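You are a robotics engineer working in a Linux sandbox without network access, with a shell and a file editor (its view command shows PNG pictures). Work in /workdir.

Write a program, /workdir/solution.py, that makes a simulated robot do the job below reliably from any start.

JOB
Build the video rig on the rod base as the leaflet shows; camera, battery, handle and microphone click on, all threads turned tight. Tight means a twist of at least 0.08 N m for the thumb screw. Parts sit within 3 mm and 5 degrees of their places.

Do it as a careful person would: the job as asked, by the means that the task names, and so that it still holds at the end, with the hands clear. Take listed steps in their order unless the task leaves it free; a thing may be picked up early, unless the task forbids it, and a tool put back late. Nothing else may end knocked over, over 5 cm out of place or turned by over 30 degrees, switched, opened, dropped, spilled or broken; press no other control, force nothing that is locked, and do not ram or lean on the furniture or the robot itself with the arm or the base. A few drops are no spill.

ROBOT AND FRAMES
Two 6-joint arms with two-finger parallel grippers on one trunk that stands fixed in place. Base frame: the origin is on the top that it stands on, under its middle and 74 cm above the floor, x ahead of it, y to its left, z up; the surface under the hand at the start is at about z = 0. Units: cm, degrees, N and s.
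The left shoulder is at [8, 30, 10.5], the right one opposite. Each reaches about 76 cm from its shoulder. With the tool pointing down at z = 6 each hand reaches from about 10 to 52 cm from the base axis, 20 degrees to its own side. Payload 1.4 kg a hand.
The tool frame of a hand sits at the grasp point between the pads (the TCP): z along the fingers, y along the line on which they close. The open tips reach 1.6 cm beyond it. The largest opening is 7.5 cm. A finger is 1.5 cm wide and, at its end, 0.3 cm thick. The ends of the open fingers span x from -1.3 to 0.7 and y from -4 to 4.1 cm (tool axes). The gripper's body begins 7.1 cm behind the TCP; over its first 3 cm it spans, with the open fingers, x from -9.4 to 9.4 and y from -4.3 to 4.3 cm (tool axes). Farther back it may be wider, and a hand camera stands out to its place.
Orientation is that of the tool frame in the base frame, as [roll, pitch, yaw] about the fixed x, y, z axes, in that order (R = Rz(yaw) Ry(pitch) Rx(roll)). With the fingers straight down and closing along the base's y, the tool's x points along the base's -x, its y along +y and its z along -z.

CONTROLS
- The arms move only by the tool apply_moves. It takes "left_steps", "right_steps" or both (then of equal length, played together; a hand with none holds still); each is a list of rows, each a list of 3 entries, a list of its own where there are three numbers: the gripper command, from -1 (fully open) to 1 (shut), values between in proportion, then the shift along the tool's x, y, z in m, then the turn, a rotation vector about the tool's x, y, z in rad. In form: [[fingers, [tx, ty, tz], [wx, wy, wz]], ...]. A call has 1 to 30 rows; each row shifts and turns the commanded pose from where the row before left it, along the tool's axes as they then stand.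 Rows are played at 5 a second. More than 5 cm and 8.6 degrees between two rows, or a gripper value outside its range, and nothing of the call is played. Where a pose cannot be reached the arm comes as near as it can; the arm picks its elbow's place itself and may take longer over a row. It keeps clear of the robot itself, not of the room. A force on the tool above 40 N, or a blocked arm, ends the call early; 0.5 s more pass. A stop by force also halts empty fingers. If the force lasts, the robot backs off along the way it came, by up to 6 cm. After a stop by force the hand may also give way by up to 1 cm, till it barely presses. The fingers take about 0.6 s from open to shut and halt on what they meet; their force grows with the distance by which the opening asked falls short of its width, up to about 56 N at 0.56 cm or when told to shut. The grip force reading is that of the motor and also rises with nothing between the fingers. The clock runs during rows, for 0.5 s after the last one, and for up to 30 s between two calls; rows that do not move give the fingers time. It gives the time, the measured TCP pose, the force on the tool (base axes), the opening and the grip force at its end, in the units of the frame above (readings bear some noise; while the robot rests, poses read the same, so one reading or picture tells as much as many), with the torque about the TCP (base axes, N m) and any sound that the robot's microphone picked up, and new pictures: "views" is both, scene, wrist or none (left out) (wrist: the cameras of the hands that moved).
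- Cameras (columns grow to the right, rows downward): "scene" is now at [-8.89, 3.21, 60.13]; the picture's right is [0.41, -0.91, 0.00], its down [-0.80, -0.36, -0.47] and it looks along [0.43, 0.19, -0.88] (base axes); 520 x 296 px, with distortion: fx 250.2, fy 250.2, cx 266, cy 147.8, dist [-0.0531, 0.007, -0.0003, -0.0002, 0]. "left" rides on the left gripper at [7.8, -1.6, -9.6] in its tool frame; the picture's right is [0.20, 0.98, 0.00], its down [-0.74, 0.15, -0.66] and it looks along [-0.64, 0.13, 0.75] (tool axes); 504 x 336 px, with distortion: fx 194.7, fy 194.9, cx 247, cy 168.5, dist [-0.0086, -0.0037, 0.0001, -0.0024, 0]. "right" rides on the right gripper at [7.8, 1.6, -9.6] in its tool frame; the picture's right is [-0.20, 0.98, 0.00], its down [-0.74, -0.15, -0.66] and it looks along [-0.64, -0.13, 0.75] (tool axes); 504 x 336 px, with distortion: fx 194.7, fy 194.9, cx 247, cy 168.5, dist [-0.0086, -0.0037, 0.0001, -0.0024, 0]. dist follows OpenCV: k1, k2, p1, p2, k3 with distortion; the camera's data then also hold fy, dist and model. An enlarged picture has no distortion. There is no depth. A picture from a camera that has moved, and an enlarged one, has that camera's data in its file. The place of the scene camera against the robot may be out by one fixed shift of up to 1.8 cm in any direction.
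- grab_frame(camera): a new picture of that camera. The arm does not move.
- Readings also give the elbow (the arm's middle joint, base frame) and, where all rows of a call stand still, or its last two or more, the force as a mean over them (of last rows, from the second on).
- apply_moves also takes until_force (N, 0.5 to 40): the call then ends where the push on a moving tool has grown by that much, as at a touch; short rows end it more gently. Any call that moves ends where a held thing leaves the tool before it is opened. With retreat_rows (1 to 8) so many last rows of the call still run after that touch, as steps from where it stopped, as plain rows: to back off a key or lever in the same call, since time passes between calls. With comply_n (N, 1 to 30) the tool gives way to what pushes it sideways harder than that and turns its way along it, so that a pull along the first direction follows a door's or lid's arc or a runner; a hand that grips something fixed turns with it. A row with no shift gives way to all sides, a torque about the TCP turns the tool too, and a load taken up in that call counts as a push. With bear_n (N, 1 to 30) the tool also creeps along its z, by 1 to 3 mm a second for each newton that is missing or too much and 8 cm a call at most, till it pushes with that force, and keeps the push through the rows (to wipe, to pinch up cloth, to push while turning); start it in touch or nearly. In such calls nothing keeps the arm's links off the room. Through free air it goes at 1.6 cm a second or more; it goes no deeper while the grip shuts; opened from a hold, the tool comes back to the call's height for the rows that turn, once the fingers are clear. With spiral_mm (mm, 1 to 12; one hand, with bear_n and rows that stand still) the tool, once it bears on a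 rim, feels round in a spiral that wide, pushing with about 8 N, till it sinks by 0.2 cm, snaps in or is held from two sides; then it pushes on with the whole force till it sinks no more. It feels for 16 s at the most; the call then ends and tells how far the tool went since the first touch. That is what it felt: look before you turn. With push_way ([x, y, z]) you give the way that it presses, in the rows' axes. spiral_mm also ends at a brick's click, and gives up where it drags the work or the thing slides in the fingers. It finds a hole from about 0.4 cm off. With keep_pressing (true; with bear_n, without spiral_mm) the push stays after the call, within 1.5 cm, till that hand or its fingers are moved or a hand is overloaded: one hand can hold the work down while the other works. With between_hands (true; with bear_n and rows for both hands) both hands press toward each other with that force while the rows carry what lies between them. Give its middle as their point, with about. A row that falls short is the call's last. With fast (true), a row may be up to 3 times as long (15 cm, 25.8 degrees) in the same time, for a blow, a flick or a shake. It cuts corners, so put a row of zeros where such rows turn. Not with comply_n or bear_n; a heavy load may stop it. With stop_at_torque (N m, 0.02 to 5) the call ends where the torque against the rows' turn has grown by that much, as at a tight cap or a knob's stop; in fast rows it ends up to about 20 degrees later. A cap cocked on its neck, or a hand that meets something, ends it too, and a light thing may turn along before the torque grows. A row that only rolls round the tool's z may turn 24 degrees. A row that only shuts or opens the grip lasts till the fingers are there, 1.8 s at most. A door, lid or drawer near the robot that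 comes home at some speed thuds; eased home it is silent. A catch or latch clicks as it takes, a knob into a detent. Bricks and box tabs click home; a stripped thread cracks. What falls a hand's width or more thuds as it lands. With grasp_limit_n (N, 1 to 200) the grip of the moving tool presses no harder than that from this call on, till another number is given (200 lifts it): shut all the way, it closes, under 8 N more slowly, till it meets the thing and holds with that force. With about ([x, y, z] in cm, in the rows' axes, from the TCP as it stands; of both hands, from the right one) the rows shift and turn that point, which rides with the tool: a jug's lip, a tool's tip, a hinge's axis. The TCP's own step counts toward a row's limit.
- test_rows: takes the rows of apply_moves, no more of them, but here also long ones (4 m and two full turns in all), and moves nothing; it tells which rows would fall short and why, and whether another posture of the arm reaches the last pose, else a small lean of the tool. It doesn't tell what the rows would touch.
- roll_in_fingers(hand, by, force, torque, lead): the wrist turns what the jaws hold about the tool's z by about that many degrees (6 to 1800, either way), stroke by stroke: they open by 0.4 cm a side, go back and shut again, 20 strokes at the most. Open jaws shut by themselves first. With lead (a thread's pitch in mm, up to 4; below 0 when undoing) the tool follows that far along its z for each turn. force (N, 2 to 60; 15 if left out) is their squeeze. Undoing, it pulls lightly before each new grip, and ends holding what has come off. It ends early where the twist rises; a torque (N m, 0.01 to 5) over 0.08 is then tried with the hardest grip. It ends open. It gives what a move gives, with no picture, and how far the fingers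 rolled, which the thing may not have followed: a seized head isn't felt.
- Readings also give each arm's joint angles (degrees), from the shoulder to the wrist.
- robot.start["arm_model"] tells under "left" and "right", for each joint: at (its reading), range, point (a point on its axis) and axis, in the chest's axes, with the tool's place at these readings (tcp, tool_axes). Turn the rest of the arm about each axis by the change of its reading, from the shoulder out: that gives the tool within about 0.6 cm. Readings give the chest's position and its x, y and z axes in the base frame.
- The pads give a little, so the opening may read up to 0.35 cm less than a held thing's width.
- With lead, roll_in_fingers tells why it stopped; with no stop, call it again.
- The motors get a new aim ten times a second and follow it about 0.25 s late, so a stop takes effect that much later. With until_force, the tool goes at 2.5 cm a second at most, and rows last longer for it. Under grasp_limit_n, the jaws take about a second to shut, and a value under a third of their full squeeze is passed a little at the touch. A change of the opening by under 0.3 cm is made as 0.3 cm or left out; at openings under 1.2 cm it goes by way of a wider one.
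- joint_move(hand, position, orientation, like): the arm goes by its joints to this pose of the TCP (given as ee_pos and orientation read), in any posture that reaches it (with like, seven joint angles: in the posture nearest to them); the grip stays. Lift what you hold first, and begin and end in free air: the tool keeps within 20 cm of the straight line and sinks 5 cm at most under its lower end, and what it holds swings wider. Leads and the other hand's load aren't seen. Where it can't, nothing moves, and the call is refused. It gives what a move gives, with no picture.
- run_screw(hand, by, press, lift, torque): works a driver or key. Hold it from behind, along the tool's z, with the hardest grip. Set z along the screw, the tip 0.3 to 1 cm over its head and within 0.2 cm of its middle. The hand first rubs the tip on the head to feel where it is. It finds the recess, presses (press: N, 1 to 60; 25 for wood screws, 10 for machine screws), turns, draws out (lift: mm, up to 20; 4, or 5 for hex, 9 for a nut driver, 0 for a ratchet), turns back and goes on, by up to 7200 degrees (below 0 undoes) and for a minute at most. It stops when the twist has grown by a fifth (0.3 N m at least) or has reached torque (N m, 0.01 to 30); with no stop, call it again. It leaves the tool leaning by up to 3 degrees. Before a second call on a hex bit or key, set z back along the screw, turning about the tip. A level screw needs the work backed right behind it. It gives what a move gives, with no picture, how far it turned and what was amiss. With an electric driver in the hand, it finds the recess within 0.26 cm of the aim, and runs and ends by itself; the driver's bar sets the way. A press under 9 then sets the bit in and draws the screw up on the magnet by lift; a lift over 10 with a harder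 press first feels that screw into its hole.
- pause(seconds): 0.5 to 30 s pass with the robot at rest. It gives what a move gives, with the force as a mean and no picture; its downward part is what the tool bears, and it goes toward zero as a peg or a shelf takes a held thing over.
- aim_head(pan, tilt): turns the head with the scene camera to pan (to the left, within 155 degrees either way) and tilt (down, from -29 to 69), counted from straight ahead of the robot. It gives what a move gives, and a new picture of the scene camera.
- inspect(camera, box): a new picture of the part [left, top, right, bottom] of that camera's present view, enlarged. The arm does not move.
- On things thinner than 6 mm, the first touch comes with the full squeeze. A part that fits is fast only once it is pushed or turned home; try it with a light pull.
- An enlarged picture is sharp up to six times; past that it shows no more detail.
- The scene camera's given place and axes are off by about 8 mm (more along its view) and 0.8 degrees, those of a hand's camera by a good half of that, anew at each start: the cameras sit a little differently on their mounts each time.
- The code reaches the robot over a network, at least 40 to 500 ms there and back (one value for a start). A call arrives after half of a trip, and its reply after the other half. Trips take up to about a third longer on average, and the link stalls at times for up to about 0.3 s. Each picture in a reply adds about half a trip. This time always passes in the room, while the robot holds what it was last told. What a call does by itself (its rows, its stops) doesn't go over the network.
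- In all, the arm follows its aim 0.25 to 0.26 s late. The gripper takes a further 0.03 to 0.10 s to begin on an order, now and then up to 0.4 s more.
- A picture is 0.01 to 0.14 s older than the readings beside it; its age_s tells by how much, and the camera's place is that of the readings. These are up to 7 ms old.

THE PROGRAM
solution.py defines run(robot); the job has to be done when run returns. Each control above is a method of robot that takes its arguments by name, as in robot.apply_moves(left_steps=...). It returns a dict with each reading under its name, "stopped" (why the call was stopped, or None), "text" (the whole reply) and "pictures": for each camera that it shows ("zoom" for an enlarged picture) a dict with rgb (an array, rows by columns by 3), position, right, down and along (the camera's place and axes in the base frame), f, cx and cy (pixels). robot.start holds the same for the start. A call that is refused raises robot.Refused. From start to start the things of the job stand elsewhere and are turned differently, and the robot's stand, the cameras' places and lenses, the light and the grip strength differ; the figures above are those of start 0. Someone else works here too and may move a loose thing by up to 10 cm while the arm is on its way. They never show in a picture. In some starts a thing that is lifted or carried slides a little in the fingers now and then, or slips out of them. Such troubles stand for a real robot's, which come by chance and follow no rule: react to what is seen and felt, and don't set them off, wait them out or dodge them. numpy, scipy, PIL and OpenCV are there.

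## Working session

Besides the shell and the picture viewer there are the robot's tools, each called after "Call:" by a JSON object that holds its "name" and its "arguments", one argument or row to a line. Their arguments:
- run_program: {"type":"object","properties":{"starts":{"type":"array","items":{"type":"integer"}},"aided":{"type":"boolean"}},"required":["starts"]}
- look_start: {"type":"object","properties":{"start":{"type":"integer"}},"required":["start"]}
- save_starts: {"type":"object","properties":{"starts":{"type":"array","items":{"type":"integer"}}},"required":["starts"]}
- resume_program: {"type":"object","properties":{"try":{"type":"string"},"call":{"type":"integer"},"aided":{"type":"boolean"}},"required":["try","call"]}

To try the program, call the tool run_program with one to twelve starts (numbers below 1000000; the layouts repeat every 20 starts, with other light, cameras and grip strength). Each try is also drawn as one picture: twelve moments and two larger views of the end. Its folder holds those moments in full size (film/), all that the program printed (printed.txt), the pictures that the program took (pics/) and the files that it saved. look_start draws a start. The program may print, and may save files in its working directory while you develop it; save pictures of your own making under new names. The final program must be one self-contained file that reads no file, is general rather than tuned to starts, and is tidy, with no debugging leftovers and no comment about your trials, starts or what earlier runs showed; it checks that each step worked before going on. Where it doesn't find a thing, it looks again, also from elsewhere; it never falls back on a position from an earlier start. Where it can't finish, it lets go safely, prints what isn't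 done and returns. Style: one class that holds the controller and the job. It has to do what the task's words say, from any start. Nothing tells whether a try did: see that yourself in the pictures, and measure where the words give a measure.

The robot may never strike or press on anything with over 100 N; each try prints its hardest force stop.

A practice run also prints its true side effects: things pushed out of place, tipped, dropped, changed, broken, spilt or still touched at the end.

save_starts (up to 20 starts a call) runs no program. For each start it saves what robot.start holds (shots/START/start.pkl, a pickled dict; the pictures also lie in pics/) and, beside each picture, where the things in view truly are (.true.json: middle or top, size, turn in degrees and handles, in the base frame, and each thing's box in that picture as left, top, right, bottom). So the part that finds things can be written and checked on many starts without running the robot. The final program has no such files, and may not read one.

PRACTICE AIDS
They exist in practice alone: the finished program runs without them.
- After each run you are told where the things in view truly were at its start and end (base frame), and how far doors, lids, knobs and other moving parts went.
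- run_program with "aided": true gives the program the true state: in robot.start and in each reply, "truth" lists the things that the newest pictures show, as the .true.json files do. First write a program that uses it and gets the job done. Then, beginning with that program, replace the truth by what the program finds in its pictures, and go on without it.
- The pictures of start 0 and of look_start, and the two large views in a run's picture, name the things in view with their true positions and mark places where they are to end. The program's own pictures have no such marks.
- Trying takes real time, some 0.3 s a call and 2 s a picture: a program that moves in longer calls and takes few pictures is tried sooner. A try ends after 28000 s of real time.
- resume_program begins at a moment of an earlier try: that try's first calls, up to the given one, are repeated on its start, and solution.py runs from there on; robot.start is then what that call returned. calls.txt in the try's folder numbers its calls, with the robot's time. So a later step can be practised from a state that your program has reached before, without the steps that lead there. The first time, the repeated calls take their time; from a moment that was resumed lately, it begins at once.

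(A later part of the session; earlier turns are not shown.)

```bash
cd /workdir; cat src/h_job.py
```

```text
    # ------------------------------------------------------------ the job

    def prepare(self):
        """Clear the view, find everything and learn the arms' errors."""
        for hand in HANDS:
            now = self.joints(hand)
            self.glide(hand, [now, raised(now), raised(parked(hand)), parked(hand)])
        self.find_bench()
        self.search(self.tiles(), self.missing())
        self.headroom = 7.0 * bool(self.missing())
        for hand in HANDS:
            self.calibrate(hand)
        self.margin, self.headroom = 1.5, 0.0
        self.free_base()
        self.look_around()

    def look_around(self):
        """Look from above with the hands' cameras for the parts that are still missing."""
        spots = np.array([(14, 2), (14, 26), (14, -22), (-3, -22), (-3, 28), (8, 44), (8, -36), (-12, 2), (2, 12), (2, -10)])
        for name in set(self.missing()) & set(self.last_seen):
            spots = spots[np.argsort(np.linalg.norm(spots - self.last_seen[name][:2], axis=1))]
        for x, y in spots + self.rng.uniform(-2, 2, spots.shape):
            hand = "left" if y > self.values["stand"][1, 3] else "right"
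            if not self.missing() or any(map(self.held, HANDS)):
                break
            self.park(other_hand(hand))
            self.headroom = 10.0
            try:
                seen = self.peer(hand, np.array([x, y, 1.0]), 30, [])
            finally:
                self.headroom = 0.0
            if seen:
                view = self.take(hand)
                self.observe_bench([view])
                self.search([view], self.missing())

    def survey(self):
        """Check that the loose parts still lie where they were, and find those that do not."""
        self.park(*HANDS)
        views = self.tiles()
        self.observe_bench(views, [(0.4, 3), (3, 12)])
        for name in self.loose():
            if self.shows("scene", name) > 0.5 and not any(self.match(view, name, 0.8) for view in views):
                self.doubt(name, 0.1, 1.0)
                if not self.regard(name, "scene", least=0.75):
                    self.forget(name)
        self.search(views, self.missing())
        if self.last_seen:
            self.look_around()
            self.last_seen = {}

    def bring(self, name, goals, moves=None):
        """Take a part to one of its goals, planning anew after each grasp."""
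        for count in range(12):
            moves = moves if moves and not count else self.plan(name, goals)
            if not moves:
                raise RuntimeError(f"no way to move the {name}")
            self.doing = name, moves[0]
            if self.parents[name] != moves[0].hand:
                self.pick(name, moves[0])
            elif moves[0].to is None:
                self.doing = name, moves[1]
                self.hand_over(name, moves[1])
            elif self.put(name, moves[0]) and moves[0].to.final:
                return
        raise RuntimeError(f"the {name} took too many grasps")

    def set_aside(self, name):
        self.bring(name, self.free_places(name, final=True))

    def goal(self, step):
        kind, carrier, at, way = STEPS[step]
        return make_place(frame(at), unit(way), np.linalg.norm(way), self.pose(carrier), final=True, carrier=carrier,
                          step=step, steepness=-0.999 if kind == "screw" else 0.5)

    def fetch(self, step):
        """Bring the handiest part for a step to its place, after clearing what is in its way."""
        def spares():
            return [name for name in self.parts if PARTS.get(name) == STEPS[step][0] and name not in self.entered]
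        for name in filter(None, map(self.held, HANDS)):
            if name not in spares() or self.in_the_way(name, self.goal(step)):
                self.set_aside(name)
        if not spares():
            self.park(*HANDS)
            self.look_around()
        for attempt in range(7):
            names = [name for name in spares() if self.parents[name] in HANDS] or spares()
            if not names:
                raise RuntimeError(f"the {step} was not found")
            goal = self.goal(step)
            plans = {name: self.plan(name, [goal]) for name in names}
            name = min(names, key=lambda name: plans[name][0].total if plans[name] else np.inf)
            blockers = self.in_the_way(name, goal)
            if plans[name] and not blockers:
                return self.bring(name, [goal], plans[name])
            if self.parents[name] in HANDS:
                self.set_aside(name)
            elif attempt == 0 and not blockers:
                self.verify(name)
            else:
                near = self.neighbours(name, goal)
                blockers = blockers or [other for other in near if self.plan(name, [goal], [other])][:1]
                other = next((other for other in blockers + near if self.plan(other, self.free_places(other, final=True))), None)
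                if other is None:
                    break
                self.set_aside(other)
        self.squeeze = min(self.squeeze + 0.15, 0.45)
        raise RuntimeError(f"no way to bring the {step} to its place")

    def verify(self, name):
        """Make sure where a part lies, or give it up as lost."""
        self.doubt(name, 0.4, 4)
        if not self.confirm(name) or name not in self.entered and not self.lies_steadily(name):
            self.forget(name)
        elif name not in self.entered:
            self.ground(name)
        elif self.gap(name, self.entered[name].to) > self.entered[name].to.depth + 0.2:
            del self.entered[name]

    def error(self, name):
        """How far a part is from its place, as a share of what is allowed; a long guide sees to the sides."""
        place = self.entered[name].to
        axis, pose, goal = self.parts[name].axis, self.pose(name), self.short_of(place, 0)
        angle = apart(pose, goal)[1] if axis is None else np.degrees(np.linalg.norm((pose - goal)[:3, axis]))
        distance = np.linalg.norm(self.middle(name) - self.middle(name, goal))
        return max(distance / (0.6 if place.depth > 2 else 0.3), angle / 5,
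                   abs(self.gap(name, place)) / WIDEST_GAPS.get(PARTS[name], 0.3))

    def adjust(self, name):
        """Take hold of a part that is in its opening again, till it sits where it should."""
        move, allowance = self.entered[name], -0.04
        for _ in range(4):
            if self.parents[name] not in HANDS:
                if self.error(name) < 0.7 and (PARTS[name] != "screw" or name in self.tight):
                    return
                self.doing, move.to.aside = (name, move), np.zeros(3)
                self.seize(name, move)
            self.finish(name, move.to, allowance)
            self.leave(name, move)
            allowance = np.clip(allowance - 0.5 * self.gap(name, move.to), -0.4, 0.4)
        if self.error(name) > 1.3:
            raise RuntimeError(f"the {name} does not sit in its place")

    def click_on(self, name):
        """Press a part that stands on its seat till it has snapped in."""
        move, tried = self.entered[name], []
        if self.parents[name] in HANDS:
            self.finish(name, move.to)
            self.leave(name, move)
        while not self.clicked(name):
            if len(tried) == 3 or self.error(name) > 2:
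                del self.entered[name]
                raise RuntimeError(f"the {name} did not click on")
            self.click(name, tried)

    def fit(self, step):
        """Do one step of the leaflet, or what is left of it."""
        def begun():
            return next((name for name, move in self.entered.items() if move.to.step == step), None)
        if begun() is None:
            self.survey()
            self.fetch(step)
        name = begun()
        if name in PRESS_POINTS:
            self.click_on(name)
        else:
            self.adjust(name)
        self.placed[step], self.doing, self.squeeze = name, (None, None), 0.0

    def blame(self, name, move):
        """Make the grasp that was in use, and those like it, dearer for later plans."""
        distance, angle = apart(self.parts[name].spins[:, None] @ move.grasp, self.parts[name].grasps)
        self.mishaps[name] = self.mishaps.get(name, 0) + 1.2 * np.any((distance < 1.5) & (angle < 17), 0)
        if self.parents[name] == other_hand(move.hand):
            self.fumbles.append(name)

    def close_to(self, name, place):
        return place is not None and apart(self.pose(name), self.short_of(place, 0))[0] < place.depth + 2

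    def check_hold(self, hand, move):
        """Grip again; a part that is gone may have dropped into its place, or else is lost."""
        name = self.held(hand)
        self.set_fingers(hand, 0, grasp_limit_n=200)
        if self.opening(hand) > EMPTY:
            self.doubt(name, 0.3, 5)
            self.review(name, hand)
        elif self.close_to(name, move.to) and move.to.step:
            self.entered[name] = move
            self.release(name, move.to)
        else:
            self.forget(name)

    def recover(self, start_over):
        """After a mishap, stop pushing, get clear, and see where the part in question is."""
        name, move = self.doing
        if name in self.parts:
            self.blame(name, move)
        for hand in filter(self.held, HANDS):
            self.check_hold(hand, move)
        self.relax(*HANDS)
        for hand in filter(self.idle, HANDS):
            self.set_fingers(hand, min(self.opening(hand) + 1.0, WIDEST))
            with contextlib.suppress(RuntimeError):
                self.withdraw(hand)
        if name in self.parts and self.parents[name] not in HANDS:
            self.verify(name)
        elif name in self.parts and (name not in self.entered or start_over and move.to.depth > 2):
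            if self.close_to(name, move.to):
                self.retreat(name, move.to)
            if start_over:
                self.set_aside(name)

    def persist(self, action, *arguments):
        """Try something a few times, recovering in between; tells whether it worked."""
        for attempt in range(9):
            try:
                if attempt:
                    self.recover(attempt % 2 == 0)
                action(*arguments)
                return True
            except (RuntimeError, ValueError, LookupError, self.robot.Refused) as trouble:
                print(f"Trouble: {trouble}.")
        return False

    def look_over(self):
        """See the parts that are only slid on once more, and take up the steps of those that have shifted again."""
        self.park(*HANDS)
        for name, most in (("hood", 0.9), ("green filter", 1.4), ("orange filter", 1.4)):
            if name in self.parts:
                self.verify(name)
            if name not in self.entered or self.error(name) > most:
                self.placed.pop(name, None)

    def stand_down(self):
        """Set down what the hands hold and take them clear."""
        for name in filter(None, map(self.held, HANDS)):
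            if name in self.entered:
                self.leave(name, self.entered[name])
            else:
                self.set_aside(name)
        self.park(*HANDS)

    def let_go(self):
        """As a last resort, lower what is still held as far as there is room, and open the fingers."""
        for hand in filter(self.held, HANDS):
            name = self.held(hand)
            joints = self.joints_for(hand, shifted(self.pose(hand), -np.outer(np.arange(0.4, 40, 0.4), Z)))
            free = (leeway(joints) > 0) & (self.room(hand, joints, self.opening(hand), (), self.load(hand)) > 0.05)
            if free[0]:
                self.drive(hand, joints[np.cumsum(~free) == 0])
            self.set_fingers(hand, self.parts[name].opening(self.opening(hand)))
            self.attach(name, "bench")
            self.withdraw(hand)
        self.park(*HANDS)

    def steps_left(self):
        return [step for step in STEPS if step not in self.placed]

    def build(self):
        going, looks_left = self.persist(self.prepare), {"battery": 2, None: 3}
        while going and self.steps_left():
            going = self.persist(self.fit, self.steps_left()[0])
            coming = next(iter(self.steps_left()), None)
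            if going and looks_left.get(coming):
                looks_left[coming] -= 1
                self.persist(self.look_over)
        if not self.persist(self.stand_down):
            with contextlib.suppress(RuntimeError, self.robot.Refused):
                self.let_go()
        print("Not done: " + ", ".join(self.steps_left()) + "." if self.steps_left() else "The rig is built.")


def run(robot):
    RigBuilder(robot).build()
```

```bash
cd /workdir; cat src/e_move.py src/b_arm.py
```

```text
    # ------------------------------------------------------------ moving

    def obstacles(self, skip=()):
        fixed = [(self.stand, self.values["stand"]), (self.keep_out, np.eye(4)), (self.furniture, np.eye(4))]
        return fixed + [(kind.model, self.pose(name)) for name, kind in self.parts.items() if name not in skip]

    def room(self, hand, joints, opening, skip=(), load=None, cap=1.0, ahead=False):
        """The least room around an arm, its hand and the points of its load, for each posture.

        When planning ahead, the other arm counts as parked.
        """
        arm, arm_radii, tools = arm_balls(hand, joints)
        arm, tools = carry(self.values["stand"], arm), self.values["stand"] @ tools @ self.values[hand]
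        middles, radii = hand_balls(hand, opening)
        points, radii = carry(tools, middles), radii + 0.12 * np.minimum(radii, 3)
        if load is not None:
            points, radii = np.concatenate([points, carry(tools, load)], 1), np.r_[radii, np.zeros(len(load))]
        coarse = (radii > 1) | (np.arange(len(radii)) % 8 == 0)
        between = np.linalg.norm(points[:, coarse, None] - arm[:, None, :10], axis=3)
        least = (between - radii[coarse, None] - arm_radii[:10]).min((1, 2)) - 0.6
        points = np.concatenate([points, arm[:, 3:]], 1)
        radii = np.broadcast_to(np.r_[radii, arm_radii[3:] + 0.3], points.shape[:2])
        room = np.minimum(points[..., 2] - radii - floor_height(points) - self.headroom, cap)
        others, other_radii = self.balls(other_hand(hand), parked(other_hand(hand)) if ahead else None)
        other_radii = other_radii + 0.7 * (other_radii > 3.5)
        near = cdist(points.reshape(-1, 3), others[other_radii > 3]).min(1).reshape(room.shape) < (14 if ahead else 20)
        room[near] = np.minimum(room[near], (cdist(points[near], others) - other_radii).min(1) - radii[near])
        for model, pose in self.obstacles(skip if ahead else [*skip, self.held(hand)]):
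            near = np.sum((points - carry(pose, model.middle[None])[0]) ** 2, 2) < (model.radius + radii + cap) ** 2
            room[near] = np.minimum(room[near], gaps(model, carry(inverse(pose), points[near]), radii[near], cap))
        return np.minimum(room.min(1), least)

    def load(self, hand):
        name = self.held(hand)
        return None if name is None else carry(self.values[name], self.parts[name].hull)

    def route(self, hand, goal):
        """Postures that lead to a goal clear of everything; away from both ends the room has to widen."""
        ends, load, burden = np.array([self.joints(hand), goal]), self.load(hand), self.burden(hand)
        end_tools = skeleton(hand, ends)[2]
        lifted = np.vstack([solve_arm(hand, shifted(end_tools @ frame(-back * Z), up * Z))
                            for back, up in ((0, 3), (2.5, 0), (5, 0), (9, 0), (0, 7), (4, 4), (0, 12))]).clip(LOWER, UPPER)

        def room(joints):
            return self.room(hand, joints, self.opening(hand), (), load, self.margin + 0.1)
        allowed = np.minimum(0.7 * room(ends), room(ends) - 0.05)
        least_leeway = min(leeway_under(hand, ends, *burden).min(), -5) - 1
        for widening, count, scatter in ((0.12, 250, 0.2), (0.05, 400, 0.35), (0.02, 600, 0.5)):
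            def free(joints):
                distance, angle = apart(skeleton(hand, joints)[2][:, None], end_tools)
                wanted = np.minimum((allowed + widening * (distance + angle / 8)).min(1), self.margin)
                return (room(joints) >= wanted) & (leeway_under(hand, joints, *burden) > least_leeway)
            blend, height = self.rng.uniform(-0.15, 1.15, (count, 1)).clip(0, 1), self.rng.uniform(0, 1.2, (count, 1))
            nodes = ends[0] + blend * (ends[1] - ends[0])
            nodes = np.vstack([nodes + height * (raised(nodes) - nodes), np.repeat(lifted, count // 50, 0)])
            nodes = np.vstack([lifted, raised(ends), nodes + scatter * self.rng.standard_normal(nodes.shape)]).clip(LOWER, UPPER)
            path = shortest_way(np.vstack([ends, nodes[free(nodes)]]), free)
            if path is not None:
                return path
        raise RuntimeError(f"no clear way for the {hand} arm")

    def rows(self, hand, path, lags):
        """Rows that aim the motors by some lags beyond true postures, and the motors' last aim."""
        motors, burden = path - self.values[hand + " arm"], self.burden(hand)
        aims = (motors - sag(hand, motors, *burden) - torques(hand, motors, *burden) / STIFFNESS
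                + lags + BACKLASH * np.clip(2 * lags / FRICTION_LAG, -1, 1)).clip(LOWER - RESERVE, UPPER + RESERVE)
        tools = skeleton(hand, np.vstack([self.aims[hand], aims]))[2]
        steps = to_twist(inverse(tools[:-1]) @ tools[1:])
        return [[self.grip[hand], (step[:3] / 100).tolist(), step[3:].tolist()] for step in steps], aims[-1]

    def play(self, orders, **options):
        """Play each hand's rows and keep track of the motors' aims; tells whether a twist ended them."""
        steps = {hand + "_steps": rows for hand, (rows, _) in orders.items()}
        reply = self.note(self.robot.apply_moves(**steps, **options))
        stopped = reply["stopped"] or "out of reach" in reply["text"] and "a row fell short"
        for hand, (_, aim) in orders.items():
            self.aims[hand] = self.motors[hand] if stopped else aim
        if stopped and "torque grew" not in stopped:
            raise RuntimeError(f"a move was stopped: {stopped}")
        return bool(stopped)

    def relax(self, *hands, beyond=0.0):
        """Take the aims back to where the arms are, so that they carry their burdens and no longer push."""
        most = max(np.abs(self.lag(hand)).sum() for hand in hands)
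        shares = np.linspace(1, 0, min(int(most / 0.04) + 3, 31))[1:, None]
        if most > beyond:
            self.play({hand: self.rows(hand, self.joints(hand) + 0 * shares, shares * self.lag(hand)) for hand in hands})

    def assume_lag(self, hand, lags):
        self.aims[hand] = self.aims[hand] + lags - self.lag(hand)

    def drive(self, hand, path):
        """Go through postures in free air, where each joint that runs trails by its friction."""
        self.relax(hand, beyond=0.06)
        for piece in np.array_split(path, -(-len(path) // 29)):
            before, anchor, lags = self.motors[hand], self.joints(hand), [self.lag(hand).clip(-FRICTION_LAG, FRICTION_LAG)]
            piece = np.vstack([(anchor + piece[0]) / 2, piece])
            for joints in piece:
                moving = np.abs(joints - anchor) > np.radians(0.03)
                lags.append(np.where(moving, np.sign(joints - anchor) * FRICTION_LAG, lags[-1]))
                anchor = np.where(moving, joints, anchor)
            self.play({hand: self.rows(hand, piece, np.array(lags[1:]))})
            if self.held(hand) and self.opening(hand) < EMPTY:
                raise RuntimeError(f"the {self.held(hand)} has slipped out of the fingers")
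            off = apart(*skeleton(hand, np.array([piece[-1], self.joints(hand)]))[2])[0]
            if off > 0.7 and np.linalg.norm(self.reply[hand + "_contact_force"]) > 10 + self.burden(hand)[1]:
                raise RuntimeError(f"the {hand} hand has met something")
            ran = np.abs(self.motors[hand] - before) > np.radians(0.15)
            self.assume_lag(hand, np.where(ran, lags[-1], self.lag(hand).clip(-1.5 * FRICTION_LAG, 1.5 * FRICTION_LAG)))
            if off > 4:
                raise RuntimeError(f"the {hand} arm did not follow")

    def shake(self, hand, path, strength=2.5, fading=9):
        """Go through postures with a tremble that frees the joints of friction and fades at the end."""
        self.relax(hand, beyond=0.06)
        points, axes, tool = skeleton(hand, path[-1])
        signs = np.array(list(itertools.product((1, -1), repeat=6))) * FRICTION_LAG
        pattern = signs[np.linalg.norm(signs @ np.cross(axes, tool[:3, 3] + 2 * tool[:3, 2] - points), axis=1)[:32].argmin()]
        path = np.vstack([path] + fading * [path[-1]])
        left = np.arange(len(path))[::-1]
        lags = strength * np.outer(np.minimum(left / fading, 1) * (-1) ** left, pattern)
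        for piece in np.array_split(np.arange(len(path)), -(-len(path) // 30)):
            self.play({hand: self.rows(hand, path[piece], lags[piece])})

    def glide(self, hand, postures):
        """Go through postures by the joints, easing in and out of each leg."""
        path = []
        for a, b in zip(postures, postures[1:]):
            tools = skeleton(hand, np.linspace(a, b, 21))[2]
            distance, angle = apart(tools[:-1], tools[1:])
            shares = np.linspace(0, 1, int(20 * 1.5 * max(distance.max() / 4, angle.max() / 7)) + 3)[1:, None]
            path += list(a + (3 * shares ** 2 - 2 * shares ** 3) * (b - a))
        self.drive(hand, np.array(path))

    def travel(self, hand, joints):
        """Go to a posture through free air, with the other arm out of the way."""
        self.park(other_hand(hand))
        self.glide(hand, self.route(hand, joints))

    def idle(self, hand):
        """Whether a hand is empty but still out over the work."""
        return self.held(hand) is None and np.abs(self.joints(hand) - parked(hand)).max() > 0.2

    def park(self, *hands):
        for hand in filter(self.idle, hands):
            self.glide(hand, self.route(hand, parked(hand)))

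    def line(self, hand, tool, step, lean=0.0):
        """Postures along the straight way to a pose of the tool."""
        now = self.pose(hand)
        distance, angle = apart(now, tool)
        shares = np.sin(np.linspace(0, np.pi / 2, int(1.5 * max(distance, angle / 4) / step) + 3)[1:, None])
        path = self.joints_for(hand, now @ from_twist(shares * to_twist(inverse(now) @ tool)), lean)
        if leeway(path).min() < -4:
            raise RuntimeError(f"out of the {hand} arm's reach")
        return path

    def slide(self, hand, tool, step=0.8, lean=0.0):
        self.drive(hand, self.line(hand, tool, step, lean))

    def within_reach(self, hand, tool, lean):
        return self.values["stand"] @ skeleton(hand, self.joints_for(hand, tool, lean))[2] @ self.values[hand]

    def settle(self, hand, tool, tolerance, points=np.zeros((1, 3)), loose=np.zeros(3)):
        """Shake the arm in free air till these points of the tool are in place, less exactly along one way."""
        if max(np.divide(apart(self.pose(hand), tool), (1.5, 3))) > 1:
            self.slide(hand, tool)
        for attempt in range(5):
            self.shake(hand, self.joints_for(hand, tool[None]))
            self.assume_lag(hand, 0.4 * self.lag(hand).clip(-FRICTION_LAG, FRICTION_LAG))
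            errors = carry(self.pose(hand), points) - carry(tool, points)
            if np.linalg.norm(errors - 0.7 * np.outer(errors @ loose, loose), axis=1).max() < tolerance + 0.015 * attempt:
                break

    def set_fingers(self, hand, opening, **options):
        self.grip[hand] = float(np.clip(1 - 2 * opening / WIDEST, -1, 1))
        self.play({hand: ([[self.grip[hand], [0, 0, 0], [0, 0, 0]]], self.aims[hand])}, **options)

    def obscured(self, hand, point, eyes):
        """Which lines of sight to a point the other arm or a thing blocks."""
        spots = (point + np.linspace(0.08, 0.8, 14)[:, None, None] * (eyes - point)).reshape(-1, 3)
        middles, radii = self.balls(other_hand(hand))
        room = [gaps(model, carry(inverse(pose), spots), np.zeros(len(spots)), 1) for model, pose in self.obstacles()
                if np.linalg.norm(carry(pose, model.middle[None]) - point) > 1]
        return (np.min(room + [(cdist(spots, middles) - radii).min(1)], 0).reshape(14, -1) < 0.3).any(0)

    def peer(self, hand, point, reach, used, across=np.zeros(3)):
        """Bring a hand's camera to a new posture that sees a point from this far, best at right angles to some way."""
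        self.park(other_hand(hand))
        yaw, lean, side = np.radians(corners(np.arange(-180, 180, 15), np.arange(-45, 76, 15), (-45, -25, 0, 25, 45))).T
        tools = frame(axes=turn(2, yaw) @ turn(1, np.pi - lean) @ turn(0, side))
        mount = self.values[hand + " camera"]
        gaze = unit(mount[:3, 2] - 0.3 * mount[:3, 1])
        tools[:, :3, 3] = point - tools[:, :3, :3] @ (mount[:3, 3] + reach * gaze)
        joints = self.joints_for(hand, tools)
        gazes, joints = tools[leeway(joints) > 3, :3, :3] @ gaze, joints[leeway(joints) > 3]
        if not len(joints):
            return False
        costs = 4 * np.linalg.norm(gazes + Z, axis=1) + 10 * np.abs(gazes @ across) + 8 * self.obscured(hand, point, point - reach * gazes)
        costs += 0.3 * np.linalg.norm(joints - self.joints(hand), axis=1)
        for other in used:
            costs += 6 * np.exp(-np.linalg.norm(joints - other, axis=1))
        for index in np.argsort(costs):
            if self.room(hand, joints[index:index + 1], self.opening(hand), (), self.load(hand), 5.0) > self.margin + 0.5:
                self.travel(hand, joints[index])
                used.append(joints[index])
                return True
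        return False

    def calibrate(self, hand):
        """Learn the arm's errors from looks at the rod base in different postures."""
        used, seen = [], 0
        for point, reach in (((2, 6), 30), ((0, 0), 25), ((6, 8), 23), ((0, -3), 23), ((0, 5), 22), ((3, 3), 28), ((5, 0), 26), ((0, 0), 32)):
            if not self.peer(hand, np.r_[point, 5] + 3 * SIDE[hand] * Y, reach, used):
                continue
            view = self.take(hand)
            if self.observe(view, "bench", 0.55, 1 if seen else 4):
                seen += 1
                self.observe(view, hand, 0.6, 2)
                self.learn_board(view)
                if seen == 5:
                    return
        if seen < 2:
            raise RuntimeError(f"the {hand} hand's camera did not find the rod base")


# ---------------------------------------------------------------- the robot's build

HANDS = ("left", "right")
SIDE = {"left": 1, "right": -1}
UPPER_ARM, FOREARM, WRIST_LINK, FOREARM_BEND = 26.4, 25.23, 7.4, np.radians(13.77)
FOREARM_ARCH = np.array([[0], [1.3], [1.2], [0.95], [0.7], [0.47], [0.24]])
WRIST_TO_TCP = np.array([4.4, 0, 16.6])
LOWER = np.radians([-143, -83, 24, -83, -83, -113])
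UPPER = np.radians([143, 113, 168, 83, 83, 113])
RESERVE = np.radians(4.4)
FRICTION_LAG = np.radians([0.28, 0.25, 0.25, 0.22, 0.2, 0.15])
BACKLASH = np.radians([0.13, 0, 0, 0, 0, 0])
SAG_PER_NEWTON_METRE = np.radians([0, 0.06, 0.06, 0.4, 0.45, 0])
STIFFNESS = np.array([80, 80, 80, 10, 10, 10])
LINK_WEIGHTS = np.array([12.8, 9.8, 4.4, 3.9, 5.4])
GIVE = spread(0.06, 0.12)
WIDEST, EMPTY, MOST_DROOP = 7.5, 0.04, 3.55
FINGERTIP, TIP_CORNER = np.array([0.17, 0, 1.6]), np.array([0.38, 0.18, 0])

# Sections of a finger: z, then x of its back and front, then y of its inner and outer face.
FINGER = np.array([(1.6, -0.24, 0.59, 0, 0.21), (0.3, -1.46, 0.77, -0.03, 0.38), (-1.2, -2.72, 0.76, 0.04, 0.63),
                   (-4, -5, 0.81, 0.16, 1.74), (-5.5, -10, 0.8, 0.3, 2.4)])


def other_hand(hand):
    return HANDS[hand == "left"]


def parked(hand):
    return np.radians([120 * SIDE[hand], 25, 65, 55, 0, 0])


def raised(joints):
    """The same swing and roll with the hand held high."""
    return joints * [1, 0, 0, 0, 0, 1] + np.radians([0, 10, 70, 65, 0, 0])


def skeleton(hand, joints):
    """A point on each joint's axis, the axes, and the tool's pose, in the robot's base frame."""
    swing, shoulder, elbow, pitch, yaw, roll = np.moveaxis(joints, -1, 0)
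    plane = turn(2, swing)
    points = [np.broadcast_to([6, 30 * SIDE[hand], 10.5], plane.shape[:-1])]
    points.append(points[0] + 2 * plane[..., 0])
    for length, slope in ((UPPER_ARM, shoulder), (FOREARM, shoulder + elbow - FOREARM_BEND),
                          (WRIST_LINK, shoulder + elbow + pitch)):
        link = plane @ turn(1, slope)
        points.append(points[-1] + length * link[..., 2])
    axes = link @ turn(0, yaw) @ turn(2, roll)
    directions = [plane[..., 2]] + 3 * [plane[..., 1]] + [link[..., 0], axes[..., 2]]
    return np.stack(points + points[-1:], -2), np.stack(directions, -2), frame(points[-1] + axes @ WRIST_TO_TCP, axes)


def solve_arm(hand, tool):
    """Joint angles for tool poses in the robot's base frame."""
    axes = tool[..., :3, :3]
    wrist = tool[..., :3, 3] - axes @ WRIST_TO_TCP - [6, 30 * SIDE[hand], 10.5]
    swing = np.arctan2(wrist[..., 1], wrist[..., 0])
    rest = turn(2, -swing) @ axes
    slope = (np.arctan2(rest[..., 0, 2], rest[..., 2, 2]) + 0.5) % (2 * np.pi) - 0.5
    out = np.hypot(wrist[..., 0], wrist[..., 1]) - 2 - WRIST_LINK * np.sin(slope)
    up = wrist[..., 2] - WRIST_LINK * np.cos(slope)
    bend = np.arccos(np.clip((out ** 2 + up ** 2 - UPPER_ARM ** 2 - FOREARM ** 2) / (2 * UPPER_ARM * FOREARM), -1, 1))
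    shoulder = np.arctan2(out, up) - np.arctan2(FOREARM * np.sin(bend), UPPER_ARM + FOREARM * np.cos(bend))
    elbow = bend + FOREARM_BEND
    return np.stack([swing, shoulder, elbow, slope - shoulder - elbow, -np.arcsin(np.clip(rest[..., 1, 2], -1, 1)),
                     np.arctan2(rest[..., 1, 0], rest[..., 1, 1])], -1)


def leeway(joints):
    """Degrees left to the nearest joint limit, or till the wrist comes too near the axis of the swing."""
    slopes = np.cumsum(joints[..., 1:4], -1) - [0, FOREARM_BEND, 0]
    out = np.sin(slopes) @ [UPPER_ARM, FOREARM, WRIST_LINK]
    return np.minimum(np.degrees(np.minimum(joints - LOWER, UPPER - joints).min(-1)), 2 * (out - 9))


def sag(hand, joints, point, weight):
    """How far the links hang below the motors' readings under their own weight and one at a point of the tool."""
    points, directions, tool = skeleton(hand, joints)
    middles = np.concatenate([(points[..., 1:4, :] + points[..., 2:5, :]) / 2,
                              carry(tool, np.array([(-4.4, 0, -11.6), (-3.4, 0, -6.6), point]))], -2)
    levers = middles[..., None, :, :] - points[..., None, :]
    arms = np.sum(np.cross(levers, -Z) * directions[..., None, :], -1) * np.triu(np.ones((6, 6)), -1)
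    return arms @ np.r_[LINK_WEIGHTS, weight] / 100 * SAG_PER_NEWTON_METRE


def torques(hand, joints, point, weight):
    """The torque on each joint from a weight at a point of the tool."""
    points, directions, tool = skeleton(hand, joints)
    return np.cross(directions, carry(tool, point[..., None, :]) - points) @ Z * -weight / 100


def leeway_under(hand, joints, point, weight):
    """The leeway with such a weight, which also ends where it draws the tool too far from the motors' aim."""
    if weight < 1:
        return leeway(joints)
    yielded = torques(hand, joints, point, weight) / STIFFNESS
    droop = apart(skeleton(hand, joints)[2], skeleton(hand, joints - yielded)[2])[0]
    return np.min([leeway(joints), leeway(joints - yielded), 20 * (MOST_DROOP - droop)], 0)


def lags_for(hand, joints, force):
    """How far beyond a posture the motors must aim to press down with the fingertips."""
    return torques(hand, joints, FINGERTIP, force) * (1 / STIFFNESS + SAG_PER_NEWTON_METRE)


def shortest_way(nodes, free):
    """A chain of postures from the first node to the second; its legs are checked only as they are needed."""
    lengths = np.linalg.norm((nodes[:, None] - nodes) * [1, 1, 0.8, 0.5, 0.5, 0.3], axis=2) + 0.1
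    near = lengths <= np.sort(lengths)[:, :12].max(1)
    costs, checked = lengths.copy(), set()
    for attempt in range(300):
        if attempt == 25:
            costs *= near | near.T
        before = dijkstra(costs, indices=1, return_predecessors=True)[1]
        path = [0]
        while before[path[-1]] >= 0:
            path.append(before[path[-1]])
        if path[-1] != 1:
            break
        for a, b in sorted(set(zip(path, path[1:])) - checked):
            if not free(np.linspace(nodes[a], nodes[b], int(40 * lengths[a, b]))).all():
                costs[a, b] = costs[b, a] = 0
                break
            checked.add((a, b))
        else:
            return nodes[path]
    return None


def fingers_shape(opening):
    """The two fingers as the hand's camera sees them: outlines only."""
    sections = [corners(row[1:3], row[3:] + opening / 2, row[0]) for row in FINGER[:4]]
    solids = [solid(np.vstack(pair) * [1, side, 1], "dark") for side in (1, -1) for pair in zip(sections, sections[1:])]
    for part in solids:
        part.edges = [edge[:4] + (False, 0.0) for edge in part.edges if edge[0][2] != edge[1][2] or edge[0][2] > 1.5]
    return shape(solids, 0.1)


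def gripper_balls():
    """Balls that fill the shut gripper: middle, radius, and the shift along y for each cm of opening."""
    balls = []
    for z in (1.47, 1.1, 0.65, 0.1, -0.6, -1.4, -2.3, -3.3, -4.5, -5.7):
        back, front, inner, outer = (np.interp(-z, -FINGER[:, 0], FINGER[:, k]) for k in range(1, 5))
        radius = (outer - inner) / 2 + 0.02
        back -= np.interp(z, (-4.5, -3.3, 1.5), (0.6, 0.8, 0.0))
        for x in np.linspace(back + radius, front - radius, int((front - back) / (0.35 + 1.3 * radius)) + 2):
            balls += [(x, side * (inner + radius), z, radius, side / 2) for side in (1, -1)]
    balls += [(x, y, -7.1, 1.6, 0) for x in (-8.2, -5.6, -3, -0.4) for y in (-3.1, 0, 3.1)]
    balls += [(-4.4, 0, z, 3.4, 0) for z in (-10.5, -13.5, -16.6)]
    return np.array(balls + [(0.5, 0, -11, 1.4, 0), (3, 0, -11, 1.4, 0), (5.5, 0, -11, 1.6, 0)])


GRIPPER = gripper_balls()


def hand_balls(hand, opening):
    """Middles and radii of the balls of a hand with its camera, in the tool's frame."""
    middles = GRIPPER[:, :3] + np.multiply.outer(opening, GRIPPER[:, 4])[..., None] * Y
    lens = np.broadcast_to([8.3, -1.7 * SIDE[hand], -10.3], middles.shape[:-2] + (1, 3))
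    return np.concatenate([middles, lens], -2), np.r_[GRIPPER[:, 3], 2.1]


def arm_balls(hand, joints):
    """Middles and radii of the balls of an arm, from the shoulder out, and the tool's pose."""
    points, directions, tool = skeleton(hand, joints)
    links = [points[..., k, None, :] + np.outer(shares, np.ones(3)) * np.diff(points, axis=-2)[..., k, None, :]
             for k, shares in ((1, np.arange(7) / 7), (2, np.arange(7) / 7), (3, (0, 0.5)))]
    links[1] = links[1] + np.cross(links[1][..., 1:2, :] - links[1][..., :1, :], directions[..., 2:3, :]) * FOREARM_ARCH
    motor = points[..., 4:5, :] - np.array([[4.5], [7.3]]) * directions[..., 4:5, :]
    radii = np.r_[5.5, [4.3] * 6, 5.2, 4.5, [3.4] * 5, 4.2, 4.0, 3.9, 3.9]
    return np.concatenate(links + [motor], -2), radii, tool


def stand_shape():
    """The post of the head and the feet of the arms."""
    solids = [drum(2, [(0, 7.2), (70, 7.2)], "dark", (-2, 0, 0))]
    for side in (1, -1):
        solids += [box((1.5, 10.5), both(10.5, 30 * side), (0, 2.2), "dark"),
                   drum(2, [(0, 5.5), (7, 5.5)], "dark", (6, 30 * side, 0))]
    return shape(solids, 5)
```

```bash
cd /workdir; cat src/f_plan.py; cat dev/x5.py dev/x6.py; cat dev/t59.py dev/t60.py
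```

```text
    # ------------------------------------------------------------ planning

    def price(self, kind, place, grasps):
        """What each hand, spin and grasp costs at a place, going by the arms' reach and the room over the table."""
        tools = place.pose @ kind.spins[:, None] @ grasps.poses
        place.reach, place.room = np.full((2, 2) + tools.shape[:2], np.inf)
        place.checked = False
        for side, hand in enumerate(HANDS):
            spins, which = np.nonzero(tools[..., 2, 2] < place.steepness)
            left = np.full(len(spins), np.inf)
            for back, way, lean in ((0, 0, place.lean), (APPROACH, 0, 2 * place.lean), (0, 1, 2 * place.lean)):
                at = shifted(tools[spins, which] @ frame(-back * Z), way * place.way)
                middles = carry(inverse(grasps.poses[which]), kind.model.middle[None])[:, 0]
                left = np.minimum(left, leeway_under(hand, self.joints_for(hand, at, lean), middles, 0 if back else kind.weight))
                spins, which, left = spins[left > 0], which[left > 0], left[left > 0]
            short = -leeway(self.joints_for(hand, tools[spins, which])).clip(max=0)
            middles, radii = hand_balls(hand, kind.opening(grasps.widths[which]))
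            points = carry(tools[spins, which], middles)
            place.room[side, spins, which] = np.min(points[..., 2] - radii - floor_height(points), 1, initial=0.5)
            place.reach[side, spins, which] = 3 / (left + 3) + 0.5 * (1 + tools[spins, which, 2, 2]) + 0.15 * short + place.cost

    def check_room(self, name, place, grasps, skip):
        """Measure how close the arm comes to all other things at a place; in a tight spot, less room will do."""
        place.checked = True
        for side, hand in enumerate(HANDS):
            spins, which = np.nonzero(np.isfinite(place_costs(place)[side]))
            for first in range(0, len(spins), 60):
                some = spins[first:first + 60], which[first:first + 60]
                tools, widths = place.pose @ self.parts[name].spins[some[0]] @ grasps.poses[some[1]], grasps.widths[some[1]]
                poses = [tools @ frame(-back * APPROACH * Z) for back in (0, 0.4, 1)]
                poses += [shifted(tools, share * place.way) for share in (0.5, 1)]
                openings = np.concatenate(3 * [self.parts[name].opening(widths)] + 2 * [widths])
                room = self.room(hand, self.joints_for(hand, np.vstack(poses), 2 * place.lean), openings, [name, *skip], None, 0.5, True)
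                place.room[side][some] = room.reshape(5, -1).min(0) + self.squeeze

    def crowding(self, kind, pose, obstacles, cap):
        """The room between a part at a pose and each obstacle, up to a cap."""
        points = carry(pose, kind.hull)
        return np.array([gaps(model, carry(inverse(at), points), np.zeros(len(points)), cap).min()
                         if np.linalg.norm(carry(at, model.middle[None]) - points[0]) < model.radius + 2 * kind.model.radius + cap
                         else cap for model, at in obstacles])

    def free_places(self, name, final=False):
        """Places on the board and the table, away from the rig, to set a part down; at worst the way it is held."""
        kind, obstacles = self.parts[name], self.obstacles([name]) + [(self.building_room, self.pose("base"))]
        spots = corners(np.arange(-17, 19, 1.5), np.arange(-33, 47, 1.5), 0)
        radius = min(kind.model.radius, 4.5)
        spots = spots[floor_height(spots, 0.6 * radius + 1) == floor_height(spots, -0.6 * radius - 1)]
        room = np.min([gaps(model, carry(inverse(pose), spots + 1.5 * Z), np.zeros(len(spots)), 12) for model, pose in obstacles], 0)
        if final:
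            room[np.linalg.norm(spots - self.pose(name)[:3, 3], axis=1) < 8] = 0
        rests, places = [(down, kind.unsteady * (down @ Z < -0.9)) for down in kind.rests], []
        if self.parents[name] in HANDS:
            rests.append((self.values[name][2, :3], 12.0))
        while room.max() > radius + 1 and len(places) < 300:
            spot = spots[room.argmax()]
            room[np.linalg.norm(spots - spot, axis=1) < 8] = 0
            for (down, cost), yaw in itertools.product(rests, np.radians(np.arange(0, 360, 30))):
                axes = turn(2, yaw) @ Rotation.align_vectors([-Z], [down])[0].as_matrix()
                position = (spot - axes @ kind.model.middle) * [1, 1, 0] + (floor_height(spot) - lowest(kind.model, axes)) * Z
                points = carry(frame(position, axes), kind.hull)
                low = points[points[:, 2] < floor_height(spot) + 1.1]
                level = all((floor_height(low, rim) == floor_height(spot)).all() for rim in (0.7, -0.7))
                if level and self.crowding(kind, frame(position, axes), obstacles, 1.5).min() >= 1.5:
                    places.append(make_place(frame(position, axes), final=final, cost=cost + 1.5 * (floor_height(spot) == 0)))
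        return places

    def seats(self, name):
        """The part's holders that are free."""
        return [make_place(seat, Z, SEAT_DEPTHS[PARTS[name]]) for seat in SEATS.get(PARTS[name], [])
                if PARTS[name] in SEAT_DEPTHS and self.crowding(self.parts[name], seat, self.obstacles([name])[3:], 0.5).min(initial=1) >= 0.5]

    def plan(self, name, goals, skip=()):
        """The cheapest moves that bring a part to one of its goals, with a new grasp on the way where needed."""
        kind, holder = self.parts[name], self.parents[name]
        grasps = SimpleNamespace(poses=kind.grasps, widths=kind.widths, costs=kind.costs + self.mishaps.get(name, 0), pairs={})
        if holder in HANDS:
            grasps.poses = np.vstack([kind.grasps, inverse(self.values[name])[None]])
            grasps.widths, grasps.costs = np.r_[kind.widths, self.opening(holder)], np.r_[grasps.costs, 9]
        start = make_place(self.pose(name), Z, 2.0, lean=8)
        self.price(kind, start, grasps)
        if holder in HANDS:
            start.reach[:], start.room[:], start.checked = np.inf, 0.5, True
            start.reach[HANDS.index(holder), 0, -1] = -9
        places, best = [start], None
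        for more in (lambda: goals + self.seats(name), lambda: self.free_places(name)):
            for place in more():
                self.price(kind, place, grasps)
                places.append(place)
            best = self.cheapest(name, places, grasps, skip)
            if best and best[-1].total < REGRASP * (min(len(best), 2) + 2) or np.isinf(place_costs(start)).all():
                break
        return best

    def cheapest(self, name, places, grasps, skip):
        """The best chain of moves from the first place to a final one; room is checked only where it leads.

        The graph's nodes are the places and then the holds: each grasp in the left hand, then in the right.
        """
        spins, count, size = self.parts[name].spins, len(places), len(grasps.poses)
        final = np.flatnonzero([place.final for place in places])
        costs = np.array([place_costs(place).min(1).ravel() for place in places])
        taking = np.tile(grasps.costs, 2) + REGRASP
        while len(final):
            at, hold = np.nonzero(np.isfinite(costs))
            back = at > 0
            graph = csr_matrix((np.r_[costs[at, hold] + taking[hold], costs[at, hold][back]],
                                (np.r_[at, count + hold[back]], np.r_[count + hold, at[back]])), (count + 2 * size,) * 2)
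            so_far, before = dijkstra(graph, indices=0, return_predecessors=True)
            to_go, after, _ = dijkstra(graph.T, indices=final, return_predecessors=True, min_only=True)
            passing = self.best_handover(name, grasps, so_far[count:], (to_go[count:] + taking), to_go[0])
            if passing is None and np.isinf(to_go[0]):
                break
            chain = [0] if passing is None else [count + passing.giving, count + passing.taking]
            while before[chain[0]] >= 0:
                chain.insert(0, before[chain[0]])
            while after[chain[-1]] >= 0:
                chain.append(after[chain[-1]])
            unchecked = [node for node in chain if node < count and not places[node].checked]
            for node in unchecked:
                self.check_room(name, places[node], grasps, skip)
                costs[node] = place_costs(places[node]).min(1).ravel()
            if unchecked:
                continue
            moves = []
            for origin, hold, end in zip(chain, chain[1:], chain[2:]):
                if hold >= count:
                    side, which = divmod(hold - count, size)
                    spin = [spins[place_costs(places[node])[side, :, which].argmin()] if node < count else passing.spin
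                            for node in (origin, end)]
                    moves.append(SimpleNamespace(hand=HANDS[side], which=which, grasp=spin[0] @ grasps.poses[which],
                                                 width=grasps.widths[which], to=places[end] if end < count else None,
                                                 turn=spin[1] @ inverse(spin[0]), total=passing.total if passing else to_go[0]))
            return moves
        return None

    def best_handover(self, name, grasps, so_far, to_go, bound):
        """The cheapest way to pass a part from hand to hand, if it beats a bound."""
        spins, radius, size = self.parts[name].spins, self.model(name).radius, len(grasps.poses)
        spins = spins[::max(1, len(spins) // 8)]
        offers = []
        for side in (0, 1):
            gives, takes = (first * size + np.argsort(costs[first * size:][:size])[:120]
                            for first, costs in ((side, so_far), (1 - side, to_go)))
            give, take, spin = (grid.ravel() for grid in np.meshgrid(gives, takes, np.arange(len(spins))))
            facing_each_other = np.einsum("ni,nij,nj->n", grasps.poses[give % size, :3, 2], spins[spin, :3, :3],
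                                          grasps.poses[take % size, :3, 2])
            least = so_far[give] + to_go[take] + HANDOVER + 2 * self.fumbles.count(name) + 1.5 * (facing_each_other + 0.5).clip(0)
            offers.append(np.c_[least, give, take, spin][(facing_each_other < 0.5) & (least < bound)])
        offers, best = np.vstack(offers), None
        for least, *key in offers[np.argsort(offers[:, 0])[:6000]]:
            if least > bound - 0.3:
                break
            give, take, spin = key = tuple(map(int, key))
            giver, a, b = HANDS[give // size], grasps.poses[give % size], spins[spin] @ grasps.poses[take % size]
            if key not in grasps.pairs:
                widths = grasps.widths[[give % size, take % size]]
                grasps.pairs[key] = [room_between(giver, (a, b), widths, self.parts[name].opening(widths)), None]
            room = grasps.pairs[key][0]
            total = least + 0.5 / min(room, 0.8) - 0.625 if room > np.clip(0.12 * radius, 0.25, 0.6) else np.inf
            if total < bound and grasps.pairs[key][1] is None:
                grasps.pairs[key][1] = self.meeting(name, giver, a, b) is not None
            if total < bound and grasps.pairs[key][1]:
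                bound, best = total, SimpleNamespace(giving=give, taking=take, spin=spins[spin], total=total)
        return best

    def meeting(self, name, giver, giving, taking):
        """The giver's posture in which the other hand best comes at a part, given both grasps."""
        kind, hands = self.parts[name], (giver, other_hand(giver))
        rng, backs = np.random.default_rng(0), frame(-np.outer((0, APPROACH, 2.2 * APPROACH), Z))
        low, high = carry(self.values["stand"], np.array([(17, -18, 15), (45, 18, 33)]))

        def reachable(middles, axes, least):
            poses, left = frame(middles - axes @ kind.model.middle, axes), np.full(len(axes), np.inf)
            for (back, weight), (hand, grasp) in itertools.product(zip(backs[::-1], (0, 0, kind.weight)), zip(hands, (giving, taking))):
                joints = self.joints_for(hand, poses @ grasp @ back)
                left = np.minimum(left, leeway_under(hand, joints, self.middle(name, inverse(grasp)), weight))
                poses, left = poses[left > least], left[left > least]
            return poses, left
        poses, left = reachable(rng.uniform(low, high, (8000, 3)), Rotation.random(8000, rng).as_matrix(), -8)
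        if 0 < len(poses) and np.sum(left > 3) < 40:
            poses = np.resize(poses[np.argsort(-left)[:40]], (2000, 4, 4))
            poses, left = reachable((carry(poses, kind.model.middle[None])[:, 0] + rng.normal(0, 5, (2000, 3))).clip(low, high),
                                    poses[:, :3, :3] @ Rotation.from_rotvec(rng.normal(0, 0.15, (2000, 3))).as_matrix(), 3)
        poses, left = poses[left > 3], left[left > 3]
        costs = 20 / (left + 5) + 0.04 * carry(poses, kind.model.middle[None])[:, 0, 2]
        costs += sum(2 * (np.abs(self.joints_for(hand, poses @ grasp)[:, 0]) - 0.9).clip(0) for hand, grasp in zip(hands, (giving, taking)))
        for pose in poses[np.argsort(costs)[:25]]:
            joints = [self.joints_for(hand, pose @ grasp @ backs) for hand, grasp in zip(hands, (giving, taking))]
            if room_between_arms(hands, joints) > 2 and all(
                    self.room(hand, at, WIDEST, [name], carry(inverse(grasp), kind.hull), 3.5, True).min() >= 3.5
                    for hand, at, grasp in zip(hands, joints, (giving, taking))):
                return joints[0][0]
        return None

    def in_the_way(self, name, goal):
        """The loose parts that a part would run into on its way to a goal."""
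        others = [other for other in self.loose() if other != name]
        room = [self.crowding(self.parts[name], shifted(goal.pose, share * goal.way),
                              [(self.model(other), self.pose(other)) for other in others], 1.0) for share in (0, 0.5, 1.1)]
        return [other for other, least in zip(others, np.min(room, 0)) if least < 0.6]

    def neighbours(self, name, goal):
        """The loose parts that are near a part or its goal, the nearest first."""
        others = [other for other in self.loose() if other != name]
        room = np.min([self.crowding(self.parts[name], pose, [(self.model(other), self.pose(other)) for other in others], 10)
                       for pose in (self.pose(name), goal.pose, shifted(goal.pose, goal.way))], 0)
        return [others[index] for index in np.argsort(room) if room[index] < 10]
def run(robot):
    import io, traceback
    j=Dev(robot);j.patience=14
    try:
        with contextlib.redirect_stdout(j.out): j.build()
    except BaseException: j.log('CRASH', traceback.format_exc()[-900:])
    finally: j.finish_log()
    print('left', j.steps_left()[:1], 'troubles', getattr(j, 'troubles', 0))
class J(Dev):
    def regard(j,name,*a,**k):
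        g=Dev.regard(j,name,*a,**k)
        if name in j.entered: j.log('TRUTH aside',j.entered[name].to.aside,'est',j.middle('hood',j.relation('hood','base')[0]),j.truth('hood'),j.truth('green'),j.truth('orange'))
        return g
def run(robot):
    import traceback
    j=J(robot,'/workdir/runs/050_start33/ck/668.pkl');j.patience=3
    try:
        with contextlib.redirect_stdout(j.out):
            place=j.entered['hood'].to;place.offset[1,3]=13.65
            for step in ('hood','green filter','orange filter'): j.persist(j.fit,step)
            j.look_over()
    except BaseException: j.log('CRASH', traceback.format_exc()[-900:])
    finally: j.finish_log()
# true vs believed rod tip at the entry attempts
from ld import *
import re
def rows(run):
    c=pickle.load(open(f'/workdir/runs/{run}/calls.pkl','rb'));txt=open(f'/workdir/runs/{run}/log.txt').read()
    cks=sorted(int(f[:-4]) for f in os.listdir(f'/workdir/runs/{run}/ck'));j=None
    adv={int(m.group(1)):float(m.group(2)) for m in re.finditer(r'^\[(\d+) .*?\]   advance to 4.85 got (\S+)',txt,re.M)}
    for n,name,k,r in c:
        T=r.get('truth') or []
        if name=='inspect' and n in cks and any(-12<n-a<6 for a in adv):
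            d=pickle.load(open(f'/workdir/runs/{run}/ck/{n}.pkl','rb'));nm=[p for p in d['parts'] if p.startswith('rod') and d['parents'][p] in HANDS]
            if not nm: continue
            if j is None: j=load(run,n);kinds=j.kinds
            j.__dict__.update({k:d[k] for k in('values','cov','parents','slots','motors','aims','reply','entered')});j.parts={n:j.parts.get(n) or kinds[PARTS[n]] for n in d['parts']}
            P=j.relation(nm[0],'base')[0]
            b=[t for t in T if t['name']=='rod base'];rs=[t for t in T if t['name']=='rig rod']
            if not b or not rs: continue
            b=np.array([*b[0]['centre'][:2],0]);t=min(rs,key=lambda t:np.linalg.norm(t['centre']-b-P[:3,3]))
            a=P[:3,1]*np.sign(P[1,1])
            nxt=min((x for x in adv if x>n),default=None)
            print(run[4:],n,d['parents'][nm[0]][0],'est',P[:3,3],'yaw %.1f pitch %.1f'%(np.degrees(-a[0]),np.degrees(a[2])),'true',t['centre']-b,(t['yaw']%180)-90,t['tilt'],t['foot_top_z'],'err',P[:3,3]-(t['centre']-b),'next',adv.get(nxt))
for run in sys.argv[1:]: rows(run)
# episodes of a held rod: groups of pictures with the state after each, and the truth
from t55 import *
def episodes(run):
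    c=pickle.load(open(f'/workdir/runs/{run}/calls.pkl','rb'));P=dict(pics(run));txt=open(f'/workdir/runs/{run}/log.txt').read()
    cks=set(int(f[:-4]) for f in os.listdir(f'/workdir/runs/{run}/ck'))
    adv={int(m.group(1)):float(m.group(2)) for m in re.finditer(r'^\[(\d+) .*?\]   advance to 4.85 got (\S+)',txt,re.M)}
    picks=[(int(m.group(1)),m.group(2),m.group(3)) for m in re.finditer(r'^\[(\d+) .*?\] PICK (.*?) (left|right) w',txt,re.M)]
    for (a,name,hand),(b,_,_) in zip(picks,picks[1:]+[(9999,0,0)]):
        if not name.startswith('rod') or not any(a<x<b for x in adv): continue
        last=max(x for x in adv if a<x<b);g=[];G=[];start=None;base=None
        for n,nm,k,r in c:
            for t in r.get('truth') or []:
                if t['name']=='rod base': base=np.array([*t['centre'][:2],0])
            if not a<n<=last: continue
            if start is None:
                if n in cks and pickle.load(open(f'/workdir/runs/{run}/ck/{n}.pkl','rb'))['parents'][name]==hand: start=n
                continue
            if nm in('inspect','grab_frame'): g.append((n,k['camera'],P[n],nm,[t for t in r['truth'] if t['name']=='rig rod']));continue
            if g: G.append(dict(pics=g,base=base,after=sum(a<x<g[0][0] for x in adv)))
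            g=[]
        yield dict(run=run,name=name,hand=hand,start=start,groups=G,adv=[adv[x] for x in sorted(adv) if a<x<b])
if __name__=='__main__':
    E=[e for run in sorted(glob.glob('/workdir/runs/05[06]_*')+glob.glob('/workdir/runs/049_*')) for e in episodes(os.path.basename(run))]
    pickle.dump(E,open('/workdir/dev/eps.pkl','wb'));print(len(E))
    for e in E:
        out=''
        for g in e['groups'][:3]:
            j=load(e['run'],g['pics'][-1][0]) if not out and 'j' not in globals() else j
            d=pickle.load(open(f"/workdir/runs/{e['run']}/ck/{g['pics'][-1][0]}.pkl",'rb'));j.__dict__.update({k:d[k] for k in('values','cov','parents','slots','motors','aims','reply','entered')});j.parts={n:j.parts.get(n) or j.kinds[PARTS[n]] for n in d['parts']}
            P=j.relation(e['name'],'base')[0];rs=[t for p in g['pics'] for t in p[4]]
            if not rs: out+=' -';continue
            t=min(rs,key=lambda t:np.linalg.norm(t['centre']-g['base']-P[:3,3]));out+=' '+str((P[:3,3]-(t['centre']-g['base']))[[0,2]])
        tip=P[:3,3]-6*P[:3,1]*np.sign(P[1,1]);vis=[not j.screen(c,e['name'])(carry(inverse(j.pose(c+' camera')),tip[None]))[0] for c in ('scene',e['hand'])]
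        T=j.pose(e['hand']);print(e['run'],e['hand'][0],len(e['adv']),out,'tip seen',np.int8(vis),'cam y %+.0f'%T[1,0],'z',T[:3,2])
```

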